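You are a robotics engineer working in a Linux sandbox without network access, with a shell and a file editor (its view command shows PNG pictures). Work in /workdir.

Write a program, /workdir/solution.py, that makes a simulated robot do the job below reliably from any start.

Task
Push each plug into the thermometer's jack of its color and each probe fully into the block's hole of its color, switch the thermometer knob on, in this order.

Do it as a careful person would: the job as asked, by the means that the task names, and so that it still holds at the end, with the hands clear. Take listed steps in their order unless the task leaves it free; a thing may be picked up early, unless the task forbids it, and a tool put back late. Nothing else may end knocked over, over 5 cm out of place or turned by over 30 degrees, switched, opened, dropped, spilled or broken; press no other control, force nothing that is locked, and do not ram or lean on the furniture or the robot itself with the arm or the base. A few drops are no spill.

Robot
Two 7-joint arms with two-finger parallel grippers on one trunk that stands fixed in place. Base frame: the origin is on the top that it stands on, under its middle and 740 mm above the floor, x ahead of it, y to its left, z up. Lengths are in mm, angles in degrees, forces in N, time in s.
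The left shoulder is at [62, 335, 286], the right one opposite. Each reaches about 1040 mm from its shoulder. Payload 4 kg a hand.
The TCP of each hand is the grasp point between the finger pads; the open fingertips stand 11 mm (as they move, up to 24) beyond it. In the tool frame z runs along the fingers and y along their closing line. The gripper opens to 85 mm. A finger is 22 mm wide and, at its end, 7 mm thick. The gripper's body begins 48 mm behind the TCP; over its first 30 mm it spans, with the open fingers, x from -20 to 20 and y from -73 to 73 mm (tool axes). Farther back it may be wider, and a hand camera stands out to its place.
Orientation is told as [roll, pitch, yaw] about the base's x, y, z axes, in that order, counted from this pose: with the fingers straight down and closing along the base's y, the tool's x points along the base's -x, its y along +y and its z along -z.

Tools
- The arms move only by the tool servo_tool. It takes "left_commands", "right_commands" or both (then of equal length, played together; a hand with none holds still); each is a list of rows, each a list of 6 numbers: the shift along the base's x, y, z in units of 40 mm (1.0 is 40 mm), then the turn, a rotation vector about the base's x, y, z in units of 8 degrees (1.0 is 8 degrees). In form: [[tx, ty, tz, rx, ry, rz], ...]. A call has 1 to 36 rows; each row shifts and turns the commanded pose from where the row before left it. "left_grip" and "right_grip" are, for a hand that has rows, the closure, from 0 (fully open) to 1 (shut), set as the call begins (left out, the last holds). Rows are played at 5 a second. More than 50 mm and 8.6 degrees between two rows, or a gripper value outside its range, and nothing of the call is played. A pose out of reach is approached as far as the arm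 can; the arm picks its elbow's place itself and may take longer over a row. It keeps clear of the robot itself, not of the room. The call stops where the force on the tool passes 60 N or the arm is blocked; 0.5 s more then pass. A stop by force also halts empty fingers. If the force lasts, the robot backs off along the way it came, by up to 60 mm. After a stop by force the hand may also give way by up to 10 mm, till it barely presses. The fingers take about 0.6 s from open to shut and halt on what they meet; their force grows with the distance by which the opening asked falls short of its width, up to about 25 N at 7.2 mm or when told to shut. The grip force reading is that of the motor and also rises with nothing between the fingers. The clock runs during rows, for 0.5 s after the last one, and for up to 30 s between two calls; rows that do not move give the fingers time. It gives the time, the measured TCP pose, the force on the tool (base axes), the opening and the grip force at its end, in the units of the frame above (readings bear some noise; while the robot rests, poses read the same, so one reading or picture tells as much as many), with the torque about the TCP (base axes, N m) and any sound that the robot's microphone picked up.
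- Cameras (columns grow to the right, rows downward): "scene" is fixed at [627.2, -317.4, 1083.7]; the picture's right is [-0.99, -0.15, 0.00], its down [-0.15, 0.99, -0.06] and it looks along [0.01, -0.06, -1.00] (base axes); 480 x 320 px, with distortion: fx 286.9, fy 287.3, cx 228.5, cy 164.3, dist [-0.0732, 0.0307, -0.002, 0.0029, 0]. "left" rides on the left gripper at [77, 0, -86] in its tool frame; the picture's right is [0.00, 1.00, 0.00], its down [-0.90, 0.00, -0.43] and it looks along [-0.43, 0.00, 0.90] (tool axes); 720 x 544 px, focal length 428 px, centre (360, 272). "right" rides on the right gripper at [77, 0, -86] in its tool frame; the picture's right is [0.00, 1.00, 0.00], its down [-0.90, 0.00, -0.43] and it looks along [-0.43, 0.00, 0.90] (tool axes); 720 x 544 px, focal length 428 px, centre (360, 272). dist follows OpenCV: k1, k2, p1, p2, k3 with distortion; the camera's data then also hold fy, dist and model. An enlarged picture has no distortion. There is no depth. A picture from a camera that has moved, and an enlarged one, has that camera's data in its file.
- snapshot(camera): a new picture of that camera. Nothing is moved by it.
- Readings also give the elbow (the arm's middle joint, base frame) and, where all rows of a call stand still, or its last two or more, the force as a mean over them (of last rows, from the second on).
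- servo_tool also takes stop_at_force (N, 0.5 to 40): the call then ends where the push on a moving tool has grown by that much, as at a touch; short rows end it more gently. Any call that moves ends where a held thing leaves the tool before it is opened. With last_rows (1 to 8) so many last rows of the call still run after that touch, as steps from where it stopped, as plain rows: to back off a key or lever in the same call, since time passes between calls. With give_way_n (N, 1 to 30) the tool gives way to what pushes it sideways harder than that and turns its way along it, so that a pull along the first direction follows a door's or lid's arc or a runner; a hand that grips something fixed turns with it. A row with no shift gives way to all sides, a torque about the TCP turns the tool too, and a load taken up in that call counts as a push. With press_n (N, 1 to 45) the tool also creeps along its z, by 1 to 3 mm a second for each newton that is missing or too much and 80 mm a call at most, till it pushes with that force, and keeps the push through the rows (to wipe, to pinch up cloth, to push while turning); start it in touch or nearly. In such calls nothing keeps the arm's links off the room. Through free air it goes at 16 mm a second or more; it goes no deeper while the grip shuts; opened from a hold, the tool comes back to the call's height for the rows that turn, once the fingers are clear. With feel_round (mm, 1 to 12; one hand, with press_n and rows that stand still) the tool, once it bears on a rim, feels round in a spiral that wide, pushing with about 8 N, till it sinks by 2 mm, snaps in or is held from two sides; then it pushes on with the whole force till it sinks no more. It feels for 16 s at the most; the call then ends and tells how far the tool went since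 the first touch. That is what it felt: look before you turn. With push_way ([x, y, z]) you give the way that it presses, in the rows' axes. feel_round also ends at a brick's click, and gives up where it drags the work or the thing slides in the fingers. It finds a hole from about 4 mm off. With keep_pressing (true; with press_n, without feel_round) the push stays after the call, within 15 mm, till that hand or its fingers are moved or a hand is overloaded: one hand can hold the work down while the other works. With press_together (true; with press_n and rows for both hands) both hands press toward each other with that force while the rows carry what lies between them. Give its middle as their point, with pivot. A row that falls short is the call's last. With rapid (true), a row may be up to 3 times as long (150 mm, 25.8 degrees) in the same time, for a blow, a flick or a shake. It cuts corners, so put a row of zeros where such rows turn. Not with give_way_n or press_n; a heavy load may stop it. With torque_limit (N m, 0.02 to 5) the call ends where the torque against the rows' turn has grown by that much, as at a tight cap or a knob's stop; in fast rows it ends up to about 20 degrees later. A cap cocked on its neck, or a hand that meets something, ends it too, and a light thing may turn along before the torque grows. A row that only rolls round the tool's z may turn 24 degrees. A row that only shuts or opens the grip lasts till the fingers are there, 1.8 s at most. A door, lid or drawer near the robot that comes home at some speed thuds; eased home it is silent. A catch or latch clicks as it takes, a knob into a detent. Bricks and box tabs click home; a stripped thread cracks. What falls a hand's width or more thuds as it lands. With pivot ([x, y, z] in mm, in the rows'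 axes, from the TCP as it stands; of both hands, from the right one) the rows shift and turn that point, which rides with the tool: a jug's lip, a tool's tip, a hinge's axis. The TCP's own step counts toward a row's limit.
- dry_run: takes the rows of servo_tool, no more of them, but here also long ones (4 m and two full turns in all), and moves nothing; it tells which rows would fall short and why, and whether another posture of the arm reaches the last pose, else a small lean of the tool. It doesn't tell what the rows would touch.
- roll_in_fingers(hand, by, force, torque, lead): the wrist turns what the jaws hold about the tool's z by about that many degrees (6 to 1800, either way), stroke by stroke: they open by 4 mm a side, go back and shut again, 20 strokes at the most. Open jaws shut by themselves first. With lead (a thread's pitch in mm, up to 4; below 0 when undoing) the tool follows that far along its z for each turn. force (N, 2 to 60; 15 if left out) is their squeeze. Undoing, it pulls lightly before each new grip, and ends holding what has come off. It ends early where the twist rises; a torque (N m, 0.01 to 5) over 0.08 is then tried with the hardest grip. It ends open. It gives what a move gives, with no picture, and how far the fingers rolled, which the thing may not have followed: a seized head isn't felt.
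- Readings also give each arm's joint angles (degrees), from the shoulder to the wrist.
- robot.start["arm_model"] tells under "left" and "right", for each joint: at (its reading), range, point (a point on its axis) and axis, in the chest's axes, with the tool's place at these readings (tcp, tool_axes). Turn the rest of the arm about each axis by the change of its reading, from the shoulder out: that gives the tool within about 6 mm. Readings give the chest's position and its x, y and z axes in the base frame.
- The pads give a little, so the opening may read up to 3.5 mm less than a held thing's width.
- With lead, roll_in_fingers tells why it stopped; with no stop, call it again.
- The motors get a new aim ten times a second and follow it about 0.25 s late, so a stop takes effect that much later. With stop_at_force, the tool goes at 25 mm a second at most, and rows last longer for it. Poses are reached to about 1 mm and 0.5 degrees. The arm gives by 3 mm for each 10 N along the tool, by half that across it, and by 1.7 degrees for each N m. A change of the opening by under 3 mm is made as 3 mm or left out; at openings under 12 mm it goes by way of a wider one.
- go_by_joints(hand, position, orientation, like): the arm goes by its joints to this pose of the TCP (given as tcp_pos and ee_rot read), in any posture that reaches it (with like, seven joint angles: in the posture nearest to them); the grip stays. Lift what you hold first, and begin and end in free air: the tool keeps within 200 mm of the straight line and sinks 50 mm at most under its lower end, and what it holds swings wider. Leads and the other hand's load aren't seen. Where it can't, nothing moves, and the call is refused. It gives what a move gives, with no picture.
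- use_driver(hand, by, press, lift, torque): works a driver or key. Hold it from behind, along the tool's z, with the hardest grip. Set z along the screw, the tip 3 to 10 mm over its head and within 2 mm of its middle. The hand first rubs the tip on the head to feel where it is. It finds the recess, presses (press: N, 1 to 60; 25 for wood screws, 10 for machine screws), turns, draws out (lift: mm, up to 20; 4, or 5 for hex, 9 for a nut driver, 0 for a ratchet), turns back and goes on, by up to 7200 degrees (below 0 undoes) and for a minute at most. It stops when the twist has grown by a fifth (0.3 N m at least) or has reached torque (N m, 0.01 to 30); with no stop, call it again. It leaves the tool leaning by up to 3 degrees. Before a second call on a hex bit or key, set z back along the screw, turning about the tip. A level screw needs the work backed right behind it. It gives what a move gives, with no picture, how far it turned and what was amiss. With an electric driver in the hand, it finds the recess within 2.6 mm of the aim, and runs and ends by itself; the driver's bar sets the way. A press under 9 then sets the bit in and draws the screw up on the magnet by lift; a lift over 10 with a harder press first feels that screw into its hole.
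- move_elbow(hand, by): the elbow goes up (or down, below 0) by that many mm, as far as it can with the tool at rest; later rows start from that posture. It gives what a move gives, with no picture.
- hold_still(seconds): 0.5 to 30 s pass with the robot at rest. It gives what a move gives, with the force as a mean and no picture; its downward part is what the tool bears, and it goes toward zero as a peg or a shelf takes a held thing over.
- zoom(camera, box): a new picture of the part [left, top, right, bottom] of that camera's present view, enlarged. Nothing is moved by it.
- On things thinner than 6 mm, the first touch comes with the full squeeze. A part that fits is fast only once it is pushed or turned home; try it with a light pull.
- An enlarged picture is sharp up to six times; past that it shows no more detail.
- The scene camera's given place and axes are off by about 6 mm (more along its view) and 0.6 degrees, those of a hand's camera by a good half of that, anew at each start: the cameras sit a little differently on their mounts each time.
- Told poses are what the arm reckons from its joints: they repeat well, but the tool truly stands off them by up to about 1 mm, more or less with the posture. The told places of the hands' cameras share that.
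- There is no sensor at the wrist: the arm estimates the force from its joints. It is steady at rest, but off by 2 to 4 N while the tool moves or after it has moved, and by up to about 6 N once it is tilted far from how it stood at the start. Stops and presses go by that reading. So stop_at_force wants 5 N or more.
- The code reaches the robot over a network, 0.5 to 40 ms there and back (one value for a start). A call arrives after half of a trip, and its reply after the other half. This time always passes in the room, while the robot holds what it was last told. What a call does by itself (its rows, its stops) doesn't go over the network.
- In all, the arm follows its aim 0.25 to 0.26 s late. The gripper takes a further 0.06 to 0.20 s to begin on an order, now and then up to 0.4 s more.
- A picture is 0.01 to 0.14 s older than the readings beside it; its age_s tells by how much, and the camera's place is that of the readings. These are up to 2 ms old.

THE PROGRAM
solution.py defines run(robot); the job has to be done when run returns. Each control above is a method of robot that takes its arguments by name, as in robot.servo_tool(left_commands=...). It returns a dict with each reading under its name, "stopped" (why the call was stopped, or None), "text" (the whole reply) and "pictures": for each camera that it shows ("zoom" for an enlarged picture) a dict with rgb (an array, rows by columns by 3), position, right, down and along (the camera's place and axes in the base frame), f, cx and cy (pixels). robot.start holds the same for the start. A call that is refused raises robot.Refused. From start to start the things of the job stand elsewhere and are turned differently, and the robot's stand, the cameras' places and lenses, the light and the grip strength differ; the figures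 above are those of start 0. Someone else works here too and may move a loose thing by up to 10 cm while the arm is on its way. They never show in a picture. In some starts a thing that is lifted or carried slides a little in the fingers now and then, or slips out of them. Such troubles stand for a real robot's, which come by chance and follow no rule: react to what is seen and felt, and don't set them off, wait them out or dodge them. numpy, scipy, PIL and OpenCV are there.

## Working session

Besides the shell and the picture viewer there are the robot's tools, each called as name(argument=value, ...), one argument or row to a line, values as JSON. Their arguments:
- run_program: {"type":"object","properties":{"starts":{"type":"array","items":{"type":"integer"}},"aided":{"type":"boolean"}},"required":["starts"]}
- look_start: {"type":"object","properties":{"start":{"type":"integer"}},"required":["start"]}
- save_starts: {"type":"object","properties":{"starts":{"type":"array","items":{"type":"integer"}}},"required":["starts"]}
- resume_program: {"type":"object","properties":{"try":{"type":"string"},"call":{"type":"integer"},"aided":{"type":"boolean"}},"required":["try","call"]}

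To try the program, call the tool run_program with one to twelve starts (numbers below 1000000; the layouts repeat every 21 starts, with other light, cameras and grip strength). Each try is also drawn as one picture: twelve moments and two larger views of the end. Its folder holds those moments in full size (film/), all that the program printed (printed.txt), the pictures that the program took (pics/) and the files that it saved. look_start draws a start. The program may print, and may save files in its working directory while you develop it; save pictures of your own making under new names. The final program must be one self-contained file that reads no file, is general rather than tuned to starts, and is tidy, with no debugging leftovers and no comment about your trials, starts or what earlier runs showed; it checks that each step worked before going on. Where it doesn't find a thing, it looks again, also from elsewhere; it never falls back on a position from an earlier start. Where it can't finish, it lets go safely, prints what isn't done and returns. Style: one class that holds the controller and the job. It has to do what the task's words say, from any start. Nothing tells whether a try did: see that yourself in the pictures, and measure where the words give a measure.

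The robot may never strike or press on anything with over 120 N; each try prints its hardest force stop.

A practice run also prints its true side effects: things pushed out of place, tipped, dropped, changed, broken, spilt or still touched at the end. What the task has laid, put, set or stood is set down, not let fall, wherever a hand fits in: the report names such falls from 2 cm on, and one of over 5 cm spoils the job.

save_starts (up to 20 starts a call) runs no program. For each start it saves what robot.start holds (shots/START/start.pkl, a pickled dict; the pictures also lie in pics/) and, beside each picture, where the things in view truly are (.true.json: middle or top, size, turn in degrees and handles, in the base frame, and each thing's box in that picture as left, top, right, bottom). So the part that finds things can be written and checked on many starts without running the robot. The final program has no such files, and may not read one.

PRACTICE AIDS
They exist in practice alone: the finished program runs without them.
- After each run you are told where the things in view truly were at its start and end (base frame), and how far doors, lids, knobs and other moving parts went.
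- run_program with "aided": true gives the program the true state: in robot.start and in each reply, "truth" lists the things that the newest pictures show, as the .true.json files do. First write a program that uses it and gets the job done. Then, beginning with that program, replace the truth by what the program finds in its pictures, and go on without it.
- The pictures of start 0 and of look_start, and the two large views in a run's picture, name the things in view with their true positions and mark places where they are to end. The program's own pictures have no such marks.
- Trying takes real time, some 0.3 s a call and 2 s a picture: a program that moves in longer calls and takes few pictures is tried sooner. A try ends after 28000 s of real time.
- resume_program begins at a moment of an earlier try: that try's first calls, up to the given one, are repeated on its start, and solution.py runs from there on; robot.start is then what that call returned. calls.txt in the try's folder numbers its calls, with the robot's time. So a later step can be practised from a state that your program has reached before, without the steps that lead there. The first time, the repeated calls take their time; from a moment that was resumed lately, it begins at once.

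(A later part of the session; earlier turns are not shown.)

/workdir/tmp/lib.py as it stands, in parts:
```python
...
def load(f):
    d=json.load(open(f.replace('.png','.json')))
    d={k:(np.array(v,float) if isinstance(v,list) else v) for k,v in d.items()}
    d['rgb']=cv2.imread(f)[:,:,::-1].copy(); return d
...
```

```bash
cd /workdir; cat src/e_job.py src/x_order.py src/z_dev.py
```

```text
    # ------------------------------------------------------------------ gripping

    def grip(self, part, lean, twist, slide):
        """A grip from above, with the pads' lowest corner just clear of what the part lies on.

        The hand leans toward the cord and is twisted about the vertical. It grips at `slide`
        from the middle of the body, which may be out on the pin.
        """
        size = self.PARTS[part.kind]
        side = self.unit(UP - part.axis * part.axis[2])
        axes = self.leaning(self.turn(side, twist) @ part.axis, side, lean)
        cos, sin = np.cos(np.radians(lean)), np.sin(np.radians(lean))
        x = np.clip(lean / 6, -6, 6) if abs(lean) < 50 else np.sign(lean) * 7.5
        point = np.array([x, 0, 24 + (11 * abs(sin) - x * sin - size.radius + 0.7) / cos])
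        skew = np.radians(abs(self.wrap(2 * twist)) / 2)
        width = 2 * size.radius if slide > -size.half - 8 else 4.0
        return Record(lean=lean, twist=twist, slide=slide, point=point, width=width,
                      opening=width / np.cos(skew) + 20 * np.tan(skew) + 11,
                      pose=(part.centre + slide * part.axis - axes @ point, axes))

    def in_tool(self, part, pose):
        return Record(colour=part.colour, kind=part.kind, centre=(part.centre - pose[0]) @ pose[1],
                      axis=part.axis @ pose[1])

    def in_room(self, part, pose):
        return Record(colour=part.colour, kind=part.kind, centre=pose[0] + pose[1] @ part.centre,
                      axis=pose[1] @ part.axis)

    def grip_risk(self, part, grip, views, spare=3):
        """What the fingers would meet besides the part: other parts, and cords in the views."""
        fingers, body = self.hand_balls(grip.opening)
        above = grip.pose[0] + 55 * UP, grip.pose[1]
        if (self.posture(grip.pose, 2 * spare) is None or self.posture(above, 2 * spare) is None
                or self.clearance(grip.pose, body) < 1 + spare
                or self.clearance((grip.pose[0] + spare * UP, grip.pose[1]), fingers, False) < spare - 2):
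            return None
        points = grip.pose[0] + fingers[:, :3] @ grip.pose[1].T
        risk = self.strain(grip.pose)
        risk += sum(8 * max(0, 6 - self.rod_distance(points, other).min())
                    for name, other in self.loose.items() if name != (part.colour, part.kind))
        for view in views:
            closing = grip.pose[1][:, 1]
            ground = (part.centre + grip.slide * part.axis - 3 * UP
                      + np.linspace(-1, 1, 25)[:, None, None] * closing * (grip.opening / 2 + 8)
                      + np.linspace(-9, 9, 9)[None, :, None] * np.cross(closing, UP))
            rays = self.unit(ground - view.origin).reshape(-1, 3)
            beside = self.outside(view.origin, rays, part) > 2
            risk += 250 / len(views) * np.mean([self.sample(view, mask, ground).ravel() * (beside | (name != part.colour))
                                   for name, mask in view.masks.items()]) * len(view.masks)
        return risk

    def choose_grip(self, part, view, final):
        """The best grip for seating a part (`final`) or for merely moving it; None if none."""
        if final:
            slides = (6, 3) if part.kind == "plug" else (7, 0, 12, -7)
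            options = [(abs(lean - 33) * 0.8 + abs(twist) * 0.7 + abs(slide - slides[0]) * 0.6, lean, twist, slide)
                       for lean, twist, slide in product((33, 28, 38, 23), (0, -10, 10, -20, 20), slides)]
        else:
            slides = (0, 6, -6, -26) if part.kind == "plug" else (0, -9, 9, -35, -48, -62)
            options = [(abs(lean) * 0.15 + abs(twist) * 0.6 + abs(slide) * 0.4 + flip / 20, lean, twist + flip, slide)
                       for lean, twist, slide, flip in product((0, -20, 20, -35, 35, -45, -55, 50),
                                                               (0, -15, 15, -28, 28, -40, 40, -50, 50),
                                                               slides, (0, 180))]
        best = None
        for cost, *option in sorted(options):
            if best and cost >= best.cost:
                break
            grip = self.grip(part, *option)
            risk = self.grip_risk(part, grip, [view])
            if risk is not None and (best is None or cost + risk < best.cost):
                best, grip.cost = grip, cost + risk
        return best

    def inspect(self, name):
        """A close look at a loose part where it was last seen; it is sought if it has gone."""
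        for _ in range(3):
            if name not in self.loose:
                self.sweep([name])
            if name in self.loose:
                view = self.look_at(self.loose[name].centre, 250, 8)
                self.update_racks(view)
                if name in self.note_parts(view, self.COLOURS):
                    return self.loose[name], view
                del self.loose[name]
        raise self.Setback("it is not to be seen")

    def pick(self, part, view, grip):
        """Checks the part's place from just above it, grips it and lifts it."""
        self.open_to(max(grip.opening, 45))
        self.travel((grip.pose[0] + 55 * UP, grip.pose[1]), self.safe_height())
        near = self.look()
        found = self.fit_lying([view, near], part, True)
        if found.misfit > 0.4 or np.linalg.norm(found.centre - part.centre) > 15:
            raise self.Setback("it no longer lies where it was seen")
        if found.centre[2] < part.centre[2] + 1.5 and abs(found.axis[2]) < 0.12:
            found = self.fit_lying([view, near], part, False)
        grip = self.grip(found, grip.lean, grip.twist, grip.slide)
        if self.grip_risk(found, grip, [], 0) is None:
            raise self.Setback("it lies otherwise than it seemed")
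        self.open_to(grip.opening)
        tcp, axes = grip.pose
        self.settle((tcp + 16 * UP, axes), grip.point)
        if self.lower(19, 8):
            self.shift(0.7 * UP)
        self.play([], rest=4, right_grip=1.0)
        if not grip.width - 2 < self.opening < grip.width + (1.5 if grip.twist % 180 == 0 else 6):
            self.open_to(grip.opening)
            self.shift(-55 * self.axes[:, 2])
            raise self.Setback("the fingers did not close on it")
        straight = self.grip(found, grip.lean, 180 * round(grip.twist / 180), grip.slide)
        self.held, self.held_width = self.in_tool(found, straight.pose), grip.width
        self.source = found.centre + 60 * found.axis
        self.loose.pop((part.colour, part.kind), None)
        self.shift(45 * UP, 12)
        self.check_hold()

    def laying(self, part):
        """The grip in which the hand lays what it holds as `part`, as nearly as it can lean."""
        flipped = self.held.axis[0] < 0
        lean = np.degrees(np.arcsin(self.held.axis[2])) * (1 if flipped else -1)
        grip = self.grip(part, np.clip(lean, -55, 45), 180 * flipped, 0)
        grip.slide = float((grip.point - self.held.centre) @ self.held.axis)
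        return self.grip(part, grip.lean, grip.twist, grip.slide)

    def lay_down(self):
        """Lays the held part on a free spot before the thermometer, where it can be regripped."""
        size = self.PARTS[self.held.kind]
        now = self.in_room(self.held, (self.tcp, self.axes))
        cord = self.bearing(self.source - self.table_point(0, 60))
        spots = []
        for along, inward, yaw in product(range(-200, 161, 20), range(50, 111, 15), range(-15, 196, 15)):
            part = Record(colour=now.colour, kind=now.kind, axis=self.heading(self.table.yaw + yaw),
                          centre=self.table_point(along, inward) + size.radius * UP)
            line = part.centre + np.outer(np.linspace(-size.half - size.pin, size.half + 35, 12), part.axis)
            edge = ((line - self.table.front) @ self.table.inward).min()
            if edge < 25 or any(self.within(rack, line, 22).any() for rack in self.racks.values()):
                continue
            crowd = sum(max(0, 35 - self.rod_distance(line, other).min()) for other in self.loose.values())
            spots.append((0.5 * abs(self.wrap(self.table.yaw + yaw - cord)) + 2 * crowd + max(0, 55 - edge)
                          + 0.12 * np.linalg.norm(part.centre - self.source), len(spots), part))
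        best = None
        for cost, _, part in sorted(spots):
            if best and cost >= best[0]:
                break
            turned = [Record(**{**vars(part), "axis": self.turn(UP, angle) @ part.axis}) for angle in (-20, 0, 20)]
            grips = [self.grip(other, 28, 0, 6) for other in turned] + [self.laying(part)]
            risks = [self.grip_risk(other, grip, self.overview) for other, grip in zip(turned + [part], grips)]
            if None in risks or best and cost + np.mean(risks) >= best[0]:
                continue
            above = grips[-1].pose[0] + 30 * UP, grips[-1].pose[1]
            if self.route(above, self.CARRY_HEIGHT[part.kind]):
                best = cost + np.mean(risks), part, above
        if best is None:
            raise self.Setback("there is no free spot to lay it down")
        _, part, above = best
        self.travel(above, self.CARRY_HEIGHT[part.kind])
        self.let_go(part)

    def let_go(self, part):
        """Lowers the held part on to the table, to lie as `part`, and draws the hand away."""
        height = self.in_room(self.held, (self.tcp, self.axes)).centre[2] - part.centre[2]
        self.lower(height + 6, height - 8)
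        self.loose[part.colour, part.kind], self.held = part, None
        self.open_to(self.held_width + 14)
        self.shift(-30 * self.axes[:, 2] + 45 * UP)

    def tow(self, name):
        """Draws a lead whose one end is out of reach toward the robot by its other end."""
        other = name[0], "plug" if name[1] == "probe" else "probe"
        if other in self.seated:
            raise self.Setback("there is no way to grip it")
        part, view = self.inspect(other)
        grip = self.choose_grip(part, view, False)
        if grip is None:
            raise self.Setback("there is no way to grip its lead")
        self.pick(part, view, grip)
        self.shift(110 * self.unit((self.shoulder - self.tcp) * (1, 1, 0)) - 20 * UP)
        part = self.in_room(self.held, (self.tcp, self.axes))
        part.centre[2] = self.PARTS[part.kind].radius
        self.let_go(part)

    # ------------------------------------------------------------------ seating

    def tip(self, part):
        size = self.PARTS[part.kind]
        return part.centre - (size.half + size.pin) * part.axis

    def tip_height(self, hole):
        return (self.tcp + self.axes @ self.tip(self.held))[2] - hole[2]

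    def upright(self, point, back):
        """The pose that stands the held part upright, tip at a point, with the hand toward `back`."""
        side = self.unit(np.cross((0, 1, 0), self.held.axis))
        axes = (np.stack([UP, back, np.cross(UP, back)], 1)
                @ np.stack([self.held.axis, side, np.cross(self.held.axis, side)]))
        return point - axes @ self.tip(self.held), axes

    def approach_side(self, hole):
        """The level direction from which the hand best comes to a socket."""
        balls = np.vstack(self.hand_balls(2 * self.PARTS[self.held.kind].radius + 12))
        options = []
        for swing in range(-40, 61, 10):
            back = self.heading(self.racks[self.held.kind].yaw - 90 + swing)
            poses = [self.upright(hole + offset, back) for offset in
                     (-self.PARTS[self.held.kind].pin * UP, 30 * UP, 60 * UP + 60 * back)]
            gap = self.clearance((poses[0][0] + 2 * UP, poses[0][1]), balls)
            if gap > -3 and all(self.posture(pose, 10) is not None for pose in poses):
                options.append((abs(swing) + 12 * max(0, 3 - gap), swing, back))
        if not options:
            raise self.Setback("the hand cannot come to its socket")
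        return min(options)[2]

    def aim(self):
        """Brings the held part's tip just over its socket, and returns the socket's place."""
        colour, kind = self.held.colour, self.held.kind
        for farther in (0, 50):
            hole = self.socket(self.racks[kind], colour)
            back = self.approach_side(hole)
            distance = (90 if kind == "plug" else 145) + farther
            self.travel(self.upright(hole + (55 + farther / 2) * UP + distance * back, back), self.CARRY_HEIGHT[kind])
            first = self.look()
            if kind in self.update_racks(first):
                break
        hole = self.socket(self.racks[kind], colour)
        for _ in range(4):
            back = self.approach_side(hole)
            offset = 7 * np.cross(UP, back) + 5 * back if kind == "probe" else -4 * back
            self.travel(self.upright(hole + 24 * UP + offset, back), self.tcp[2])
            second = self.look()
            seen = self.find_hole(second, colour, hole)
            hole = hole if seen is None else seen
            before, part = self.tip(self.held), self.fit_held(first, second, hole)
            if part.misfit > 90:
                raise self.Setback("it does not sit well in the fingers")
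            self.held = self.in_tool(part, second.tool)
            if np.linalg.norm(self.tip(self.held) - before) < 5:
                break
        self.move(self.upright(hole + 15 * UP, back), about=self.tip(self.held))
        if not self.lower(11, 6):
            self.settle(self.upright(hole + 4 * UP, back), self.tip(self.held))
        return hole

    def enter(self, hole):
        """Lowers the held part's tip and feels it into the hole. True if it went in."""
        height = self.tip_height(hole)
        if not self.lower(height + 9, height - 3) or self.tip_height(hole) < -5:
            return True
        rim = self.tcp[2]
        felt = self.play([], rest=3, press_n=12, feel_round=4, push_way=[0, 0, -1])
        return bool(felt["stopped"]) and rim - self.tcp[2] > 2.5

    def press_home(self, hole):
        """Presses the held part down till it bears, and harder while it has not snapped in."""
        pin = self.PARTS[self.held.kind].pin
        if self.held.kind == "probe":
            self.shift(-(self.tip_height(hole) + pin - 6) * UP, 4, stop_at_force=12)
        for force in (18, 18, 18, 24, 30):
            height = self.tcp[2]
            reply = self.play([], rest=8, press_n=force, push_way=[0, 0, -1])
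            if self.snapped and height - self.tcp[2] < 8 and reply["right_force"][2] > 11:
                break

    def seat(self):
        """Stands the held part over its socket, pushes it home and lets go of it."""
        colour, kind = self.held.colour, self.held.kind
        for _ in range(3):
            hole, self.snapped = self.aim(), False
            if self.enter(hole):
                break
            self.shift((25 - self.tip_height(hole)) * UP, 6)
            self.check_hold()
        else:
            raise self.Setback("it does not go in")
        self.press_home(hole)
        self.look()
        self.held = None
        self.seated.add((colour, kind))
        self.open_to(self.held_width + 13)
        self.shift(-50 * self.axes[:, 2])
        view = self.look()
        self.shift(-60 * self.axes[:, 2])
        self.update_racks(view)
        print(colour, kind, self.snapped, self.standing_out(view, colour, kind), end="; ")

    def install(self, name):
        """Seats one part, after laying it down in a better place where that is needed."""
        for _ in range(4):
            part, view = self.inspect(name)
            final = self.choose_grip(part, view, True)
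            grip = final or self.choose_grip(part, view, False)
            if grip is None:
                self.tow(name)
                continue
            self.pick(part, view, grip)
            if final:
                return self.seat()
            self.lay_down()
        raise self.Setback("it does not come to lie well")

    def install_all(self, kind, colours):
        """Seats the parts of one kind, trying each afresh after a setback."""
        for colour in colours:
            for attempt in range(3):
                try:
                    self.open_to(85)
                    self.sweep([(colour, kind)])
                    self.install((colour, kind))
                    break
                except self.Setback as trouble:
                    print(colour, kind, trouble)
                    if self.held:
                        self.lay_down()
            else:
                raise self.Setback("given up")

    # ------------------------------------------------------------------ the knob

    def find_knob(self):
        """The knob's top, and how far it is turned from ON, by the white mark on its bar."""
        meter = self.racks["plug"]
        view = self.look_at(self.on_rack(meter, *self.KNOB_PLACE), 230, 10)
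        self.update_racks(view)
        meter = self.racks["plug"]
        top = self.on_rack(meter, *self.KNOB_PLACE) + (self.KNOB_TOP - meter.top) * UP
        centres = self.plane_grid(top, 3, 0.5).reshape(-1, 1, 3)
        best = (0.0,)
        for angle in range(-30, 121):
            along, across = self.heading(meter.yaw + angle), self.heading(meter.yaw + angle + 90)
            line = centres + np.outer(np.arange(3, 12.5), along)
            mark, left, right = (self.sample(view, view.shade, line + side * across) for side in (0, 3, -3))
            contrast = np.minimum(mark - np.maximum(left, right), 1.5).mean(1)
            best = max(best, (contrast.max(), angle, *centres[contrast.argmax(), 0]))
        if best[0] < 0.3:
            raise self.Setback("the knob's mark is not to be seen")
        return top, best[1]

    def switch_on(self):
        """Turns the knob by its bar till its mark points at ON."""
        for _ in range(4):
            self.open_to(85)
            top, angle = self.find_knob()
            if abs(angle) < 10:
                return
            self.open_to(30)
            for flip in (0, 180):
                poses = [(top + 17 * UP, self.leaning(self.heading(self.racks["plug"].yaw + flip + now), UP, 0))
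                         for now in (angle, -4)]
                if all(self.posture(pose, 10) is not None for pose in poses):
                    break
            self.travel((poses[0][0] + 45 * UP, poses[0][1]), self.safe_height())
            self.settle((poses[0][0] + 14 * UP, poses[0][1]), np.zeros(3))
            self.look()
            if not self.lower(14, 14):
                self.play([], rest=4, right_grip=1.0)
                self.play(self.between((self.tcp, self.axes), poses[1], np.zeros(3), 20, 4), torque_limit=0.5)
                self.open_to(30)
            self.shift(70 * UP)
        raise self.Setback("the knob does not turn to ON")

    def run(self):
        self.robot.go_by_joints(hand="left", position=[150, 20, 420], orientation=[0, 0, -30],
                                like=[70, 0, 0, 100, 0, 80, 120])
        self.survey()
        order = ("green", "purple", "yellow", "red", "blue")
        self.install_all("plug", order)
        self.install_all("probe", order[::-1])
        self.switch_on()


def run(robot):
    ThermometerJob(robot).run()

def _run(self):
    self.robot.go_by_joints(hand="left", position=[150, 20, 420], orientation=[0, 0, -30], like=[70, 0, 0, 100, 0, 80, 120])
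    self.survey()
    order=("purple","green","yellow","red","blue")
    self.install_all("plug", order)
    LOG('PLUGS DONE',self.robot.n)
    self.install_all("probe", order[::-1])
    self.switch_on()
    self.go_home(); self.look_at(self.table_point(0,230),330,10)
ThermometerJob.run=_run


# ---------------- dev wrapper
import time, functools, traceback, pickle
np.set_printoptions(precision=1, suppress=True, linewidth=220)
_U=np.array([1,-1,0])/2**.5;_V=np.array([1,1,0])/2**.5
def _uv(p): p=np.asarray(p,float); return np.array([p@_U,p@_V,p[2]])
_f=open('log.txt','w')
def LOG(*a): print(*a,file=_f,flush=True)
def _fmt(x):
    if isinstance(x,Record):
        d=vars(x)
        if 'axis' in d: return '<%s %s c=%s hd=%.0f sl=%.0f%s>'%(x.colour,x.kind,_uv(x.centre),ThermometerJob.wrap(ThermometerJob.bearing(x.axis)+45),np.degrees(np.arcsin(np.clip(x.axis[2],-1,1))),' m=%.2f'%x.misfit if 'misfit' in d else '')
        if 'lean' in d: return '<grip %d %d %d cost %.0f>'%(x.lean,x.twist,x.slide,d.get('cost',-1))
        if 'rays' in d: return '<view %s>'%d.get('n')
        if 'order' in d: return '<rack %s %s %.1f>'%(x.kind,_uv(x.centre),x.yaw+45)
    if isinstance(x,(tuple,list)): return '('+','.join(map(_fmt,x))+')'
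    if isinstance(x,np.ndarray) and x.shape==(3,): return str(_uv(x))
    if isinstance(x,float): return '%.2f'%x
    return str(x)
class _Robot:
    def __init__(s,r): s.r=r; s.n=0; s.start=r.start; s.Refused=r.Refused; s.truth={}
    def __getattr__(s,name):
        def call(**k):
            s.n+=1
            out=getattr(s.r,name)(**k)
            for t in out.get('truth') or []: s.truth[t['name']]=t
            if 'right_tcp_pos' in out:
                kk={a:(len(b) if 'commands' in a else round(b,2) if isinstance(b,float) else b) for a,b in k.items()}
                LOG('    #%d t=%.0f'%(s.n,out['t']),name[:5],*['%s=%s'%(a.replace('right_','')[:7],b) for a,b in kk.items()],_uv(out['right_tcp_pos']),'q',np.round(out['right_joint angles']).astype(int),'F',_uv(out.get('right_mean force',out['right_force'])),'w',out['right_grip_width'],(out['stopped'] or '')[:90],*[l for l in out['text'].split('\n') if 'heard' in l])
            else: LOG('    #%d'%s.n,name,k.get('camera'))
            return out
        return call
def _wrap(name):
    f=getattr(ThermometerJob,name)
    @functools.wraps(f)
    def g(self,*a,**k):
        if name in _ENTER: LOG('>',name,_fmt(a))
        try: r=f(self,*a,**k)
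        except ThermometerJob.Setback as e:
            if not hasattr(e,'logged'): LOG('!!',name,e); e.logged=1
            raise
        if name=='look':
            r.n=self.robot.n
            pickle.dump(dict(tcp=self.tcp,axes=self.axes,opening=self.opening,mount=self.mount,held=self.held,racks=dict(self.racks),seated=set(self.seated),table=self.table,truth=dict(self.robot.truth)),open('state_%03d.pkl'%r.n,'wb'))
        elif name in _EXIT:
            LOG('<',name,_fmt(r))
            p=r[0] if name=='inspect' else r
            if isinstance(p,Record) and hasattr(p,'axis'):
                t=self.robot.truth.get(p.colour+' '+p.kind)
                if t: LOG('  truth',_uv(t['centre']),'hd',t['yaw']+135,'tilt',t.get('tilt'),'err',_uv(p.centre-p.axis*(2 if p.kind=='plug' else 30)-t['centre']))
        if name=='survey': LOG('mount',self.mount,_fmt(list(self.racks.values())),self.table.yaw)
        if name=='sweep': LOG('loose',_fmt(list(self.loose.values())))
        return r
    setattr(ThermometerJob,name,g)
_ENTER='survey sweep inspect pick lay_down seat install unwind switch_on tow go_home'.split()
_EXIT='inspect choose_grip fit_held calibrate find_hole standing_out find_knob enter'.split()
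for _n in set(_ENTER+_EXIT+['look']):
    if hasattr(ThermometerJob,_n): _wrap(_n)
def run(robot):
    t=time.time()
    try: ThermometerJob(_Robot(robot)).run()
    except Exception as e: print('ENDED',repr(e)[:80]); LOG(traceback.format_exc())
    print('real %.0f s'%(time.time()-t))
```

```bash
cd /workdir; cat src/c_see.py; for f in ed lg pv ov hist rp; do echo "--- $f"; cat tmp/$f.py; done
```

```text
    # ------------------------------------------------------------------ pictures

    def view_of(self, picture):
        """A picture with its camera, a soft mask for each colour and the fingers' shadow."""
        rgb = cv2.GaussianBlur(picture["rgb"].astype(np.float32), (0, 0), 0.7) + 6
        red, blue = np.log(rgb[..., 0] / rgb[..., 1]), np.log(rgb[..., 2] / rgb[..., 1])
        wood = np.clip((0.35 * red - 0.6 * blue) / 0.4825, 0, 1)
        vivid = np.hypot(red - 0.35 * wood, blue + 0.6 * wood)
        hue = np.degrees(np.arctan2(blue + 0.3, red - 0.2))
        masks = {name: np.clip((vivid / level - 0.3) / 0.7, 0, 1)
                 * (np.abs(self.wrap(hue - middle)) < width)
                 for name, (middle, width, level) in self.COLOURS.items()}
        rows, columns = np.indices(red.shape) + 0.5
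        rays = self.unit(np.dstack([columns - picture["cx"], rows - picture["cy"],
                                    np.full(red.shape, picture["f"])]))
        told = np.stack([picture[name] for name in ("right", "down", "along")], 1)
        view = Record(rgb=np.sqrt(rgb), shade=np.log(rgb.mean(2)), masks=masks, rays=rays,
                      f=picture["f"], middle=np.array([picture["cx"], picture["cy"]]) - 0.5,
                      told_origin=np.array(picture["position"]), told_axes=told,
                      tool=(self.tcp, self.axes))
        view.origin, view.axes = self.mounted(view, self.mount)
        in_tool = rays @ (self.axes.T @ view.axes).T
        origin = (view.origin - self.tcp) @ self.axes
        hidden = np.zeros(red.shape, bool)
        for face in (12.0, 4.0, -4.0, -12.0):
            reach = (face - origin[0]) / np.minimum(in_tool[..., 0], -1e-3)
            y, z = (origin[k] + reach * in_tool[..., k] for k in (1, 2))
            beside, behind = np.abs(y) - self.opening / 2, self.finger_reach(self.opening) - z
            hidden |= (behind > -1) & (beside > -0.7) & ((beside < 17) | (behind > 32 + face))
        view.open = (~hidden).astype(np.float32)
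        return view

    @staticmethod
    def finger_reach(opening):
        """How far the fingertips stand beyond the TCP."""
        return float(np.interp(opening, [12, 34, 60, 85], [24, 23.3, 19, 11]))

    @staticmethod
    def mounted(view, mount):
        """The camera's place and axes, corrected for how it sits on its mount."""
        return (view.told_origin + view.told_axes @ mount[:3],
                view.told_axes @ Rotation.from_rotvec(mount[3:], degrees=True).as_matrix())

    @staticmethod
    def project(view, points):
        local = (points - view.origin) @ view.axes
        return view.f * local[..., :2] / np.maximum(local[..., 2:], 1.0) + view.middle

    def sample(self, view, image, points):
        """The image's values at a two-dimensional array of points in the room."""
        pixels = np.clip(self.project(view, points), -9, 9999).astype(np.float32)
        return cv2.remap(image, pixels[..., 0], pixels[..., 1], cv2.INTER_LINEAR)

    def plane_grid(self, centre, half, step=1.0, yaw=0.0):
        """A level square of points; columns run along `yaw` and rows to its left."""
        span = np.arange(-half, half + step / 2, step)
        return (centre + span[None, :, None] * self.heading(yaw)
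                + span[:, None, None] * self.heading(yaw + 90))

    @staticmethod
    def on_level(origin, rays, height):
        return origin + rays * ((height - origin[2]) / np.minimum(rays[..., 2:], -1e-3))

    # ------------------------------------------------------------------ thermometer and block

    def find_rack(self, view, kind, near, half, known=None):
        """Finds a row of five coloured discs at the height of this rack, or returns None."""
        size, step = self.RACKS[kind], 2.0
        grid = self.plane_grid(np.array([near[0], near[1], size.top]), half + 100, step)
        radius = np.hypot(*np.mgrid[-10:11, -10:11]) * step
        inside, ring = (radius > 5) & (radius < 13), (radius > 15.5) & (radius < 20)
        kernel = (inside / inside.sum() - ring / ring.sum()).astype(np.float32)
        discs = {name: cv2.filter2D(self.sample(view, mask * view.open, grid), -1, kernel)
                 for name, mask in view.masks.items()}
        slots = [discs[name] for name in known.order] if known else [np.max(list(discs.values()), 0)] * 5
        facing = self.bearing(near - self.shoulder) - 90
        best, count = (0.0,), len(grid) - 100
        for yaw in known.yaw + np.arange(-30, 31, 1.5) if known else facing + np.arange(-90, 90, 1.5):
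            shifts = np.round(50 + np.outer(np.arange(-2, 3), self.heading(yaw)[:2])
                              * self.SOCKET_STEP / step).astype(int)
            total = sum(disc[y:y + count, x:x + count] for disc, (x, y) in zip(slots, shifts))
            y, x = np.unravel_index(total.argmax(), total.shape)
            if total[y, x] > best[0]:
                best = total[y, x], yaw, grid[y + 50, x + 50], shifts + (x, y)
        if best[0] < (1.9 if known else 3.5):
            return None
        order = known.order if known else [max(discs, key=lambda name: discs[name][y, x])
                                           for x, y in best[3]]
        if len(set(order)) < 5:
            return None
        return Record(kind=kind, centre=best[2], yaw=float(best[1]), order=order, **vars(size))

    def disc_middles(self, view, rack):
        """Rays (camera axes) to the middles of the discs whose rims show, and their places."""
        spokes = self.heading(np.arange(0, 360, 7.5))
        radii = self.DISC_RADIUS + np.arange(-4.875, 4, 0.25)
        rays, places = [], []
        for slot, colour in enumerate(rack.order):
            centre = self.socket(rack, colour)
            clear = view.open - sum(mask for name, mask in view.masks.items() if name != colour)
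            for _ in range(3):
                points = centre + spokes[:, None] * radii[None, :, None]
                profile = self.sample(view, view.masks[colour], points)
                level = profile[:, :4].mean(1)
                good = ((level > 0.6) & (profile[:, -4:].mean(1) < 0.15)
                        & (self.sample(view, clear, points).min(1) > 0.6))
                if good.sum() < 12:
                    break
                edge = 0.25 * np.minimum(profile[good] / level[good, None], 1).sum(1) - 4.5
                fit = least_squares(lambda x: np.append(spokes[good, :2] @ x[:2] + x[2] - edge, x[2] / 2),
                                    np.zeros(3), loss="cauchy", f_scale=0.3)
                centre = centre + [*fit.x[:2], 0]
            if good.sum() >= 24 and np.sum(np.abs(fit.fun) < 0.5) >= 22:
                rays.append((centre - view.origin) @ view.axes)
                places.append((slot - 2) * self.SOCKET_STEP)
        return np.reshape(rays, (-1, 3)), np.array(places)

    def disc_errors(self, view, mount, discs, top, pose):
        origin, axes = self.mounted(view, mount)
        points = self.on_level(origin, discs[0] @ axes.T, top)
        return (points[:, :2] - pose[:2] - np.outer(discs[1], self.heading(pose[2])[:2])).ravel()

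    def refine_rack(self, view, rack):
        """The rack fitted to the rims of its discs, or None where too few of them show."""
        discs = self.disc_middles(view, rack)
        if len(discs[1]) < 2:
            return None
        fit = least_squares(lambda pose: self.disc_errors(view, self.mount, discs, rack.top, pose),
                            [*rack.centre[:2], rack.yaw], loss="soft_l1", f_scale=0.4)
        misses = np.sort(np.linalg.norm(fit.fun.reshape(-1, 2), axis=1))
        if misses[-2 if len(misses) > 3 else -1] > 0.7 + 0.008 * np.ptp(discs[1]):
            return None
        return Record(**{**vars(rack), "centre": np.array([*fit.x[:2], rack.top]), "yaw": fit.x[2]})

    def calibrate(self, sightings):
        """Fits the camera's mount to (view, rack) pairs seen from several sides."""
        kinds = list(self.RACKS)
        discs = [self.disc_middles(view, rack) for view, rack in sightings]
        racks = {rack.kind: rack for _, rack in sightings}

        def errors(x):
            poses = dict(zip(kinds, x[6:].reshape(2, 3)))
            return np.concatenate([self.disc_errors(view, x[:6], seen, rack.top, poses[rack.kind])
                                   for (view, rack), seen in zip(sightings, discs)]
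                                  + [x[:3] / 3.0, x[3:6] / 0.25])

        start = np.concatenate([self.mount] + [[*racks[kind].centre[:2], racks[kind].yaw]
                                               for kind in kinds])
        fit = least_squares(errors, start)
        return fit.x[:6], float(np.sqrt(np.mean(fit.fun[:-6] ** 2)))

    def find_table(self, view, rack):
        """The table's front edge: the longest step from dark to bright before the thermometer."""
        best = (0.0,)
        for yaw in rack.yaw + np.arange(-25, 25.1, 0.5):
            grid = self.plane_grid(rack.centre * (1, 1, 0), 330, 3.0, yaw)[:72]
            seen = self.sample(view, view.open, grid) > 0.99
            strip = self.sample(view, view.shade, grid)
            steps = (np.clip(strip[2:] - strip[:-2], -0.5, 0.5) * (seen[2:] & seen[:-2])).sum(1)
            if steps.max() > best[0]:
                best = steps.max(), yaw, grid[steps.argmax() + 1, 110]
        if best[0] < 12:
            return None
        return Record(yaw=best[1], front=best[2], along=self.heading(best[1]),
                      inward=self.heading(best[1] + 90))

    # ------------------------------------------------------------------ plugs and probes

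    def outside(self, origin, rays, part, pin=False):
        """How far each ray passes outside a part's coloured outline, or that of its pin."""
        size = self.PARTS[part.kind]
        offset, cos = origin - part.centre, rays @ part.axis
        sin = np.sqrt(np.maximum(1 - cos ** 2, 1e-6))
        across = np.abs(rays @ np.cross(part.axis, offset)) / sin
        along = (offset @ part.axis - cos * (rays @ offset)) / sin
        end, wide = size.half, 0.65 * size.radius
        pieces = [(2 - end - size.pin, -end, 2.0)] if pin else [
            (-end, end, size.radius), (end, end + 3, wide), (end + 3, end + 6, wide / 2 + 1.2),
            (end + 6, end + 10, 2.5), (end + 10, end + 14, 1.6)]
        return np.min([np.maximum(across - radius,
                                  np.abs(along - (low + high) / 2 * sin) - (high - low) / 2 * sin
                                  - np.abs(cos) * np.sqrt(np.maximum(radius ** 2 - across ** 2, 0)))
                       for low, high, radius in pieces], 0)

    def patch(self, view, part, margin):
        """The pixels round a part that nothing hides: their rays and colour values."""
        distance = np.linalg.norm(part.centre - view.origin)
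        x, y = self.project(view, part.centre).astype(int)
        half, stride = int((40 + margin) * 1.5 * view.f / distance), max(1, int(0.6 * view.f / distance))
        window = np.s_[max(y - half, 0):max(y + half, 0):stride, max(x - half, 0):max(x + half, 0):stride]
        rays = view.rays[window].reshape(-1, 3) @ view.axes.T
        others = sum(mask[window] for name, mask in view.masks.items() if name != part.colour)
        keep = ((view.open[window] - others).ravel() > 0.6) & (self.outside(view.origin, rays, part) < margin)
        return Record(origin=view.origin, rays=rays[keep], pixel=distance / view.f, stride=stride,
                      values=view.masks[part.colour][window].ravel()[keep])

    def fit_outline(self, views, shape, spread):
        """Fits shape(x), a part, to its colour in the views; x stays within about `spread` of 0.

        The part comes back with its misfit (0 is perfect) and the share of it that was seen.
        """
        x = np.zeros(len(spread))
        for blur in (1.5, 0.0):
            patches = [self.patch(view, shape(x), 3 + 3 * blur) for view in views]

            def cover(patch, part):
                gap = self.outside(patch.origin, patch.rays, part) + self.THINNING.get(part.colour, 0) * patch.pixel
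                return 0.5 - 0.5 * np.tanh(gap / (2 * max(blur, 0.55 * patch.pixel)))

            def errors(x):
                part = shape(x)
                return np.concatenate([(cover(p, part) - p.values) * p.pixel * p.stride for p in patches]
                                      + [0.5 * x / spread])

            x = least_squares(errors, x, max_nfev=20, xtol=1e-3, ftol=1e-4, method="lm").x
        part = shape(x)
        patches = [self.patch(view, part, 5) for view in views]
        models = [cover(patch, part) for patch in patches]
        part.misfit = max(float(np.sum((model - patch.values) ** 2) + 1) / (model.sum() + 1)
                          for model, patch in zip(models, patches))
        half = self.PARTS[part.kind].half
        line = part.centre + np.linspace(-half - 3, half + 14, 12)[None, :, None] * part.axis
        part.seen = min(float(self.sample(view, view.open, line).mean()) for view in views)
        return part

    def fit_lying(self, views, part, free):
        """Refines a part's pose; its height and slope are `free` only with two views or more."""
        yaw, slope = self.bearing(part.axis), np.degrees(np.arcsin(part.axis[2]))

        def shape(x):
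            rise = np.radians(slope + x[4])
            return Record(colour=part.colour, kind=part.kind, centre=part.centre + x[:3],
                          axis=self.heading(yaw + x[3]) * np.cos(rise) + UP * np.sin(rise))

        spread = np.array([20, 20, 10, 40, 20] if free else [20, 20, 0.05, 40, 0.1])
        return self.fit_outline(views, shape, spread)

    def within(self, rack, points, margin=0.0):
        """Whether points lie over a rack."""
        offset = points - rack.centre
        behind = offset @ self.heading(rack.yaw + 90)
        return ((np.abs(offset @ self.heading(rack.yaw)) < self.RACK_HALF + margin)
                & (behind > -rack.front - margin) & (behind < rack.back + margin))

    def seated_part(self, colour, kind):
        centre = self.socket(self.racks[kind], colour) + self.PARTS[kind].half * UP
        return Record(colour=colour, kind=kind, centre=centre, axis=UP)

    def find_parts(self, view, colour):
        """The plugs and probes of a colour that lie loose in the view, best fit first."""
        rays = view.rays @ view.axes.T
        mask = (view.masks[colour] * view.open > 0.45) & (rays[..., 2] < -0.25)
        for kind, rack in self.racks.items():
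            on_top = self.on_level(view.origin, rays[mask], rack.top)
            loose = np.linalg.norm(on_top - self.socket(rack, colour), axis=1) > self.DISC_RADIUS + 2
            if (colour, kind) in self.seated:
                loose &= self.outside(view.origin, rays[mask], self.seated_part(colour, kind)) > 2.5
            mask[mask] = loose
        mask = cv2.morphologyEx(mask.astype(np.uint8), cv2.MORPH_CLOSE, np.ones((3, 3), np.uint8))
        pixel = (view.origin[2] - 6) / np.maximum(-rays[..., 2], 0.25) / view.f
        width = cv2.distanceTransform(mask, cv2.DIST_L2, 5) * pixel
        count, labels = cv2.connectedComponents((width > 3.9).astype(np.uint8))
        found = []
        for label in range(1, count):
            blob = rays[labels == label]
            floor = 0.0
            for rack in self.racks.values():
                if self.within(rack, self.on_level(view.origin, blob.mean(0), rack.top + 6)):
                    floor = rack.top
            points = self.on_level(view.origin, blob, floor + 6.5)
            centre = points.mean(0)
            inward = (centre - self.table.front) @ self.table.inward
            if (len(points) < 8 or width[labels == label].max() > 11
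                    or not -15 < inward < self.TABLE_DEPTH + 15 or np.ptp(points, axis=0).max() > 80):
                continue
            axis = np.linalg.eigh(np.cov(points.T))[1][:, 2]
            guesses = [Record(colour=colour, kind=kind, axis=self.heading(self.bearing(axis) + flip),
                              centre=np.array([*centre[:2], floor + size.radius]))
                       for (kind, size), flip in product(self.PARTS.items(), (0, 180))
                       if (colour, kind) not in self.seated]
            fits = [self.fit_lying([view], guess, False) for guess in guesses]
            found += sorted((fit for fit in fits if fit.seen > 0.95), key=lambda fit: fit.misfit)[:1]
        return sorted((part for part in found if part.misfit < 0.25), key=lambda part: part.misfit)

    def fit_held(self, first, second, hole):
        """The held part, in the room, fitted to two views with different things behind it.

        Its body is the colour that both views share. A needle shows against the disc round `hole`.
        """
        part, axes = self.in_room(self.held, second.tool), second.tool[1]
        half, origin = self.PARTS[part.kind].half, second.origin
        ways = np.stack([part.axis, axes[:, 1], np.cross(part.axis, axes[:, 1])])
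        window, scale = np.s_[190:450:2, 310:410], np.linalg.norm(part.centre - origin) / second.f
        free = second.open[window].ravel() > 0
        rays = (second.rays[window].reshape(-1, 3) @ second.axes.T)[free]
        body = np.minimum(first.masks[part.colour], second.masks[part.colour])[window].ravel()[free]
        disc = self.plane_grid(hole, 12.5, 0.5)
        radius = np.linalg.norm(disc - hole, axis=2)
        others = sum(mask for name, mask in second.masks.items() if name != part.colour)
        shown = ((radius > 3.8) & (radius < 12.5) & (self.sample(second, second.open - others, disc) > 0.7)
                 & (part.kind == "probe"))
        disc_rays = self.unit(disc - origin)[shown]
        bare = 1 - self.sample(second, second.masks[part.colour], disc)[shown]

        def shape(x):
            axis = self.unit(self.turn(axes[:, 1], x[3]) @ part.axis + np.radians(x[4]) * axes[:, 1])
            return Record(colour=part.colour, kind=part.kind, axis=axis,
                          centre=part.centre + x[:3] @ ways + half * (part.axis - axis))

        def errors(x, soft, keep, below):
            trial = shape(x)
            miss = 0.5 - 0.5 * np.tanh(self.outside(origin, rays[keep], trial) / soft) - body[keep]
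            needle = 0.5 - 0.5 * np.tanh(self.outside(origin, disc_rays, trial, True) / soft) - bare
            # Between the pads the body mirrors the fingers, so missing colour counts less there.
            miss *= np.where((miss > 0) & (below[keep] > 2), 0.4, 1.0)
            return np.concatenate([1.4 * scale * miss, 0.5 * needle, x / (2.5, 2.0, 1.0, 5.0, 0.7)])

        fits = []
        for slide, pitch in product((0, -8, 8), (0, -6, 6, -15, 15, -28, 28)):
            x = np.array([slide, 0, 0, pitch, 0], float)
            for soft, margin in ((1.5, 9), (0.5, 3)):
                trial = shape(x)
                rear = trial.centre + half * trial.axis - origin
                below = rays @ np.cross(axes[:, 1], rear) * np.sign(np.cross(axes[:, 1], rear) @ second.axes[:, 1])
                keep = (self.outside(origin, rays, trial) < margin) & (below > -10)
                x = least_squares(errors, x, args=(soft, keep, below), method="lm", max_nfev=70,
                                  xtol=1e-3, ftol=1e-3).x
            keep = (below > -10) | (self.outside(origin, rays, shape(x)) < 1)
            fits.append((np.sum(errors(x, 0.5, keep, below) ** 2), *x))
        return Record(**vars(shape(np.array(min(fits)[1:]))), misfit=min(fits)[0])

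    def find_hole(self, view, colour, near):
        """The middle of a socket's dark hole in its bright rim, or None where it does not show."""
        step = 0.2
        grid = self.plane_grid(near, 13, step)
        radius = np.hypot(*np.mgrid[-30:31, -30:31]) * step

        def mean(image, zone):
            return cv2.filter2D(self.sample(view, image, grid), -1, (zone / zone.sum()).astype(np.float32))[30:-30, 30:-30]

        contrast = mean(view.shade, (radius > 2.3) & (radius < 2.9)) - mean(view.shade, radius < 1.8)
        disc = mean(view.masks[colour], radius > 4) * mean(1 - view.masks[colour], radius < 2.8)
        y, x = np.unravel_index((contrast + disc).argmax(), disc.shape)
        return grid[y + 30, x + 30] if contrast[y, x] > 0.3 and disc[y, x] > 0.3 else None

    def standing_out(self, view, colour, kind):
        """How far a part stands out of its socket, by its rear end; None if it is not seen there."""
        size, part = self.PARTS[kind], self.seated_part(colour, kind)
        end = part.centre + (size.half - 1.5) * UP
        across = self.unit(np.cross(UP, view.origin - end))
        arc = np.radians(np.r_[-145:146:10])
        spokes = np.outer(np.cos(arc), np.cross(across, UP)) + np.outer(np.sin(arc), across)
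        inner = np.vstack([end + (size.radius - 0.9) * spokes] + [
            end + rise * UP + side * width * across for side in (-1, 1) for rise, width in ((7, 2.2), (9, 1.8))])
        outer = inner + 1.6 * np.vstack([spokes, -across, -across, across, across])
        steps = np.mgrid[-1:1.1:0.5, -4:size.pin + 1:0.25].reshape(2, -1).T
        inner, outer = (points + (steps @ np.stack([across, UP]))[:, None] for points in (inner, outer))
        edge = np.linalg.norm(self.sample(view, view.rgb, inner) - self.sample(view, view.rgb, outer), axis=2)
        inside, around = (self.sample(view, view.masks[colour], points) for points in (inner, outer))
        scores = (inside * (np.minimum(edge / 5, 1) + 1 - around)).mean(1) / 2
        return float(steps[scores.argmax(), 1]) if scores.max() > 0.3 else None
--- ed
def sub(f,old,new,cnt=1):
    s=open(f).read(); assert s.count(old)>=1,(f,old); open(f,'w').write(s.replace(old,new) if cnt==0 else s.replace(old,new,cnt))
def between(f,a,b,new):
    s=open(f).read(); i=s.index(a); k=s.index(b,i) if b else len(s); open(f,'w').write(s[:i]+new+s[k:])
H,I,G,C,D,J,Z=['/workdir/src/'+n for n in 'a_head.py a2_init.py b_geom.py c_see.py d_move.py e_job.py z_dev.py'.split()]
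--- lg
# lg.py run a b [w]: log between calls a and b
import sys,re
L=open(f'runs/{sys.argv[1]}/log.txt').read().split('\n'); a,b=int(sys.argv[2]),int(sys.argv[3]); n=0; w=int(sys.argv[4]) if len(sys.argv)>4 else 130
for l in L:
    m=re.match(r' +#(\d+)',l)
    if m: n=int(m[1])
    if a<=n<=b:
        l=re.sub(r'stopped in row \d+ \(right hand\)','STOP',re.sub(r' q \[[^\]]*\]| servo| push_wa=\[0, 0, -1\]|command=| t=\d+| right','',l))
        print(re.sub(r' +',' ',l.replace('the force on the tool changed by as much as was asked; the','touch'))[:w])
--- pv
# pv.py run scale cols n1 n2 ... [crop=x0,y0,x1,y1]: montage of my pictures by my call number
import sys,glob,cv2,numpy as np,os
def pic(run,n):
    st=sorted(glob.glob(f'runs/{run}/state_*.pkl'),key=lambda s:int(s.split('_')[-1][:-4]))
    ps=sorted([p for p in glob.glob(f'runs/{run}/pics/*_right.png') if not os.path.basename(p).startswith('000_')],key=lambda s:int(os.path.basename(s).split('_')[0]))
    k=[int(s.split('_')[-1][:-4]) for s in st].index(int(n)); return ps[k-len(st)]
if __name__=='__main__':
    a=sys.argv[1:]; crop=[x for x in a if x.startswith('crop=')]; a=[x for x in a if x not in crop]
    run,scale,cols=a[0],float(a[1]),int(a[2]); ims=[]
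    if os.path.exists('tmp/a.png'): os.remove('tmp/a.png')
    for n in a[3:]:
        if ':' in n: run,n=n.split(':')
        im=cv2.imread(pic(run,n))
        if crop: x0,y0,x1,y1=map(int,crop[0][5:].split(',')); im=im[y0:y1,x0:x1]
        im=cv2.resize((255*(im/255.)**0.8).astype(np.uint8),None,fx=scale,fy=scale,interpolation=cv2.INTER_AREA if scale<1 else cv2.INTER_CUBIC)
        cv2.putText(im,f'{run[4:]}:{n}',(3,12),0,0.45,(0,255,255),1); ims.append(im)
    while len(ims)%cols: ims.append(ims[0]*0)
    cv2.imwrite('tmp/a.png',np.vstack([np.hstack(ims[i:i+cols]) for i in range(0,len(ims),cols)]))
--- ov
# ov.py run...: rectified overview at each sweep (first view) ; args run:n also allowed
from rp import *
def top(run,n,z=25,s=0.55):
    j,v=at(run,n)
    uu,vv=np.meshgrid(np.arange(400,1060,1/s),np.arange(400,-20,-1/s))
    P=uu[...,None]*U+vv[...,None]*V+z*UP
    im=j.sample(v,(255*(v.raw[:,:,::-1]/255.)**0.75).astype(np.uint8),P)
    cv2.putText(im,f'{run[9:]}:{n}',(3,12),0,0.45,(0,255,255),1); return im
if __name__=='__main__':
    ims=[];cols=4
    for a in sys.argv[1:]:
        if a.startswith('c='): cols=int(a[2:]); continue
        if ':' in a: r,ns=a.split(':'); ims+=[top(r,n) for n in ns.split(',')]; continue
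        L=open(f'runs/{a}/log.txt').read().split('\n')
        for i,l in enumerate(L):
            if l.startswith('> sweep'):
                m=[re.match(r' +#(\d+) snap',k) for k in L[i+1:i+6]]; m=[k for k in m if k]
                if m: print(a[9:],m[0][1],l[10:30],end='; ')
    if ims: out(ims,cols)
--- hist
# hist.py run thr name...: truth history of things (printed when changed by > thr)
from rp import *
run,thr=sys.argv[1],float(sys.argv[2])
st=sorted(glob.glob(f'runs/{run}/state_*.pkl'),key=lambda s:int(s.split('_')[-1][:-4]))
S=[(int(s.split('_')[-1][:-4]),pickle.load(open(s,'rb'))['truth']) for s in st]
for name in sys.argv[3:]:
    last=None;o=[]
    for n,T in S:
        t=[v for k,v in T.items() if name in k]
        if not t: continue
        t=t[0];p=uv(t['centre'])
        if last is None or np.linalg.norm(p-last)>thr: o.append('%d:(%.0f,%.0f,%.0f|%.0f,%s)'%(n,*p,t['yaw']+135,t.get('tilt')));last=p
    print(name,' '.join(o))
--- rp
import sys,pickle,json,glob,re; sys.path.insert(0,'/workdir/tmp')
from job import *
from pv import pic
np.set_printoptions(precision=1,suppress=True,linewidth=200)
U=np.array([1,-1,0])/2**.5;V=np.array([1,1,0])/2**.5
def uv(p): p=np.asarray(p,float); return np.array([p@U,p@V,p[2]])
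def xy(u,v,z): return U*u+V*v+UP*z
class _R: start=pickle.load(open('/workdir/shots/0/start.pkl','rb'))
def at(run,n,j=None):
    j=j or ThermometerJob(_R)
    s=pickle.load(open(f'runs/{run}/state_{int(n):03d}.pkl','rb')); vars(j).update(s)
    f=pic(run,n); d=json.load(open(f[:-4]+'.json')); d={k:(np.array(v,float) if isinstance(v,list) else v) for k,v in d.items()}
    d['rgb']=cv2.imread(f)[:,:,::-1].copy(); v=j.view_of(d); v.raw=d['rgb']
    return j,v
def fmt(x): return '<%s %s %s hd=%.0f sl=%.1f m=%.2f>'%(x.colour,x.kind,uv(x.centre),ThermometerJob.wrap(ThermometerJob.bearing(x.axis)+45),np.degrees(np.arcsin(np.clip(x.axis[2],-1,1))),getattr(x,'misfit',0))
def tru(j,colour,kind):
    t=j.truth.get(colour+' '+kind); return t and 'truth %s hd=%.0f tilt=%s'%(uv(t['centre']),t['yaw']+135,t.get('tilt'))
def mid(p): return uv(p.centre-p.axis*(2 if p.kind=='plug' else 30))
BGR=dict(red=(0,0,255),yellow=(0,255,255),green=(0,255,0),blue=(255,120,0),purple=(255,0,200))
def show(j,v,parts=(),box=None,scale=1,mask=False):
    im=(255*(v.raw[:,:,::-1]/255.)**0.8).astype(np.uint8)
    if mask: im=np.clip(sum(v.masks[k][...,None]*np.array(BGR[k]) for k in BGR)+(1-v.open[...,None])*60,0,255).astype(np.uint8)
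    x0,y0,x1,y1=box or (0,0,720,544)
    im=cv2.resize(im[y0:y1,x0:x1],None,fx=scale,fy=scale,interpolation=cv2.INTER_CUBIC)
    rays=(v.rays[y0:y1,x0:x1]@v.axes.T).reshape(-1,3)
    for p in parts:
        for pin in(False,True):
            d=cv2.resize(j.outside(v.origin,rays,p,pin).reshape(y1-y0,x1-x0),im.shape[1::-1])
            cv2.drawContours(im,cv2.findContours((d<0).astype(np.uint8),cv2.RETR_LIST,cv2.CHAIN_APPROX_NONE)[0],-1,(255,255,0) if pin else (255,255,255),1)
    return im
def out(ims,cols=None):
    cols=cols or len(ims); ims=list(ims)
    while len(ims)%cols: ims.append(ims[0]*0)
    cv2.imwrite('tmp/a.png',np.vstack([np.hstack(ims[i:i+cols]) for i in range(0,len(ims),cols)]))
def picks(run):
    L=open(f'runs/{run}/log.txt').read().split('\n')
    for i,l in enumerate(L):
        m=re.match(r'> pick \(<(\w+) (\w+).*<view (\d+)>,<grip (\S+) (\S+) (\S+)',l)
        if m:
            n=[re.match(r' +#(\d+) snap',k) for k in L[i+1:i+8]]; n=[k for k in n if k]
            if n: yield m[1],m[2],int(m[3]),int(n[0][1]),tuple(map(int,m.groups()[3:]))
```

```bash
cd /workdir; for r in 0 10; do echo == $r; python3 tmp/hist.py 011_start$r 4 "knob"; grep -n '!!\|^> install\|PLUGS' runs/011_start$r/log.txt | cut -c1-100 | head -40; done; ls runs/011_start0 | grep -v state_; python3 - <<'E'
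import pickle,glob
s=pickle.load(open(sorted(glob.glob('/workdir/runs/011_start0/state_*.pkl'))[-1],'rb'))
print(list(s['truth']))
E
```

```text
== 0
20:> install ((purple,plug))
66:> install ((green,plug))
113:> install ((yellow,plug))
182:> install ((red,plug))
266:> install ((blue,plug))
366:PLUGS DONE 252
379:> install ((blue,probe))
428:> install ((red,probe))
507:> install ((yellow,probe))
522:!! tow there is no way to grip it
538:> install ((yellow,probe))
582:!! inspect it is not to be seen
590:> install ((yellow,probe))
599:!! tow there is no way to grip it
== 10
20:> install ((purple,plug))
88:> install ((green,plug))
133:> install ((yellow,plug))
198:> install ((red,plug))
223:!! pick the hand does not get where it is sent
231:> install ((red,plug))
256:!! pick the hand does not get where it is sent
264:> install ((red,plug))
289:!! pick the hand does not get where it is sent
calls.txt
film
film.png
log.txt
pics
printed.txt
solution.py
['red lead', 'red plug', 'red probe', 'yellow lead', 'yellow plug', 'yellow probe', 'green lead', 'green plug', 'green probe', 'blue lead', 'blue plug', 'blue probe', 'purple lead', 'purple plug', 'purple probe', 'thermometer knob']Traceback (most recent call last):
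  File "/workdir/tmp/hist.py", line 12, in <module>
    if last is None or np.linalg.norm(p-last)>thr: o.append('%d:(%.0f,%.0f,%.0f|%.0f,%s)'%(n,*p,t['yaw']+135,t.get('tilt')));last=p
                                                                                                ~^^^^^^^
KeyError: 'yaw'
Traceback (most recent call last):
  File "/workdir/tmp/hist.py", line 12, in <module>
    if last is None or np.linalg.norm(p-last)>thr: o.append('%d:(%.0f,%.0f,%.0f|%.0f,%s)'%(n,*p,t['yaw']+135,t.get('tilt')));last=p
                                                                                                ~^^^^^^^
KeyError: 'yaw'
```

```bash
cd /workdir; sed -i "s/t\['yaw'\]+135,t.get/t.get('yaw',-135)+135,t.get/" tmp/hist.py; for r in 0 10 1 4 5 8; do echo == $r; python3 tmp/hist.py 011_start$r 4 "knob"; done; python3 tmp/ov.py 011_start0 011_start10
```

```text
== 0
knob 3:(783,159,43|0,None) 42:(781,136,43|0,None) 75:(777,105,43|0,None) 121:(779,78,43|0,None) 164:(783,74,43|0,None) 238:(781,79,43|0,None)
== 10
knob 3:(775,147,43|0,None) 57:(774,118,43|0,None) 88:(774,93,43|0,None)
== 1
knob 3:(788,145,43|0,None) 55:(788,115,43|0,None)
== 4
knob 3:(783,142,43|0,None) 157:(777,135,43|0,None)
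== 5
knob 3:(788,139,43|0,None) 239:(787,134,43|0,None)
== 8
knob 6:(783,142,43|0,None)
0 14 (purple,plug))); 0 46 (green,plug))); 0 79 (yellow,plug))); 0 125 (red,plug))); 0 184 (blue,plug))); 0 290 (red,probe))); 0 338 (yellow,probe))); 0 350 (yellow,probe))); 0 357 (yellow,probe))); 0 369 (yellow,probe))); 0 381 (yellow,probe))); 0 393 (yellow,probe))); 0 406 (yellow,probe))); 10 14 (purple,plug))); 10 61 (green,plug))); 10 92 (yellow,plug))); 10 134 (red,plug))); 10 148 (red,plug))); 10 162 (red,plug))); 
```

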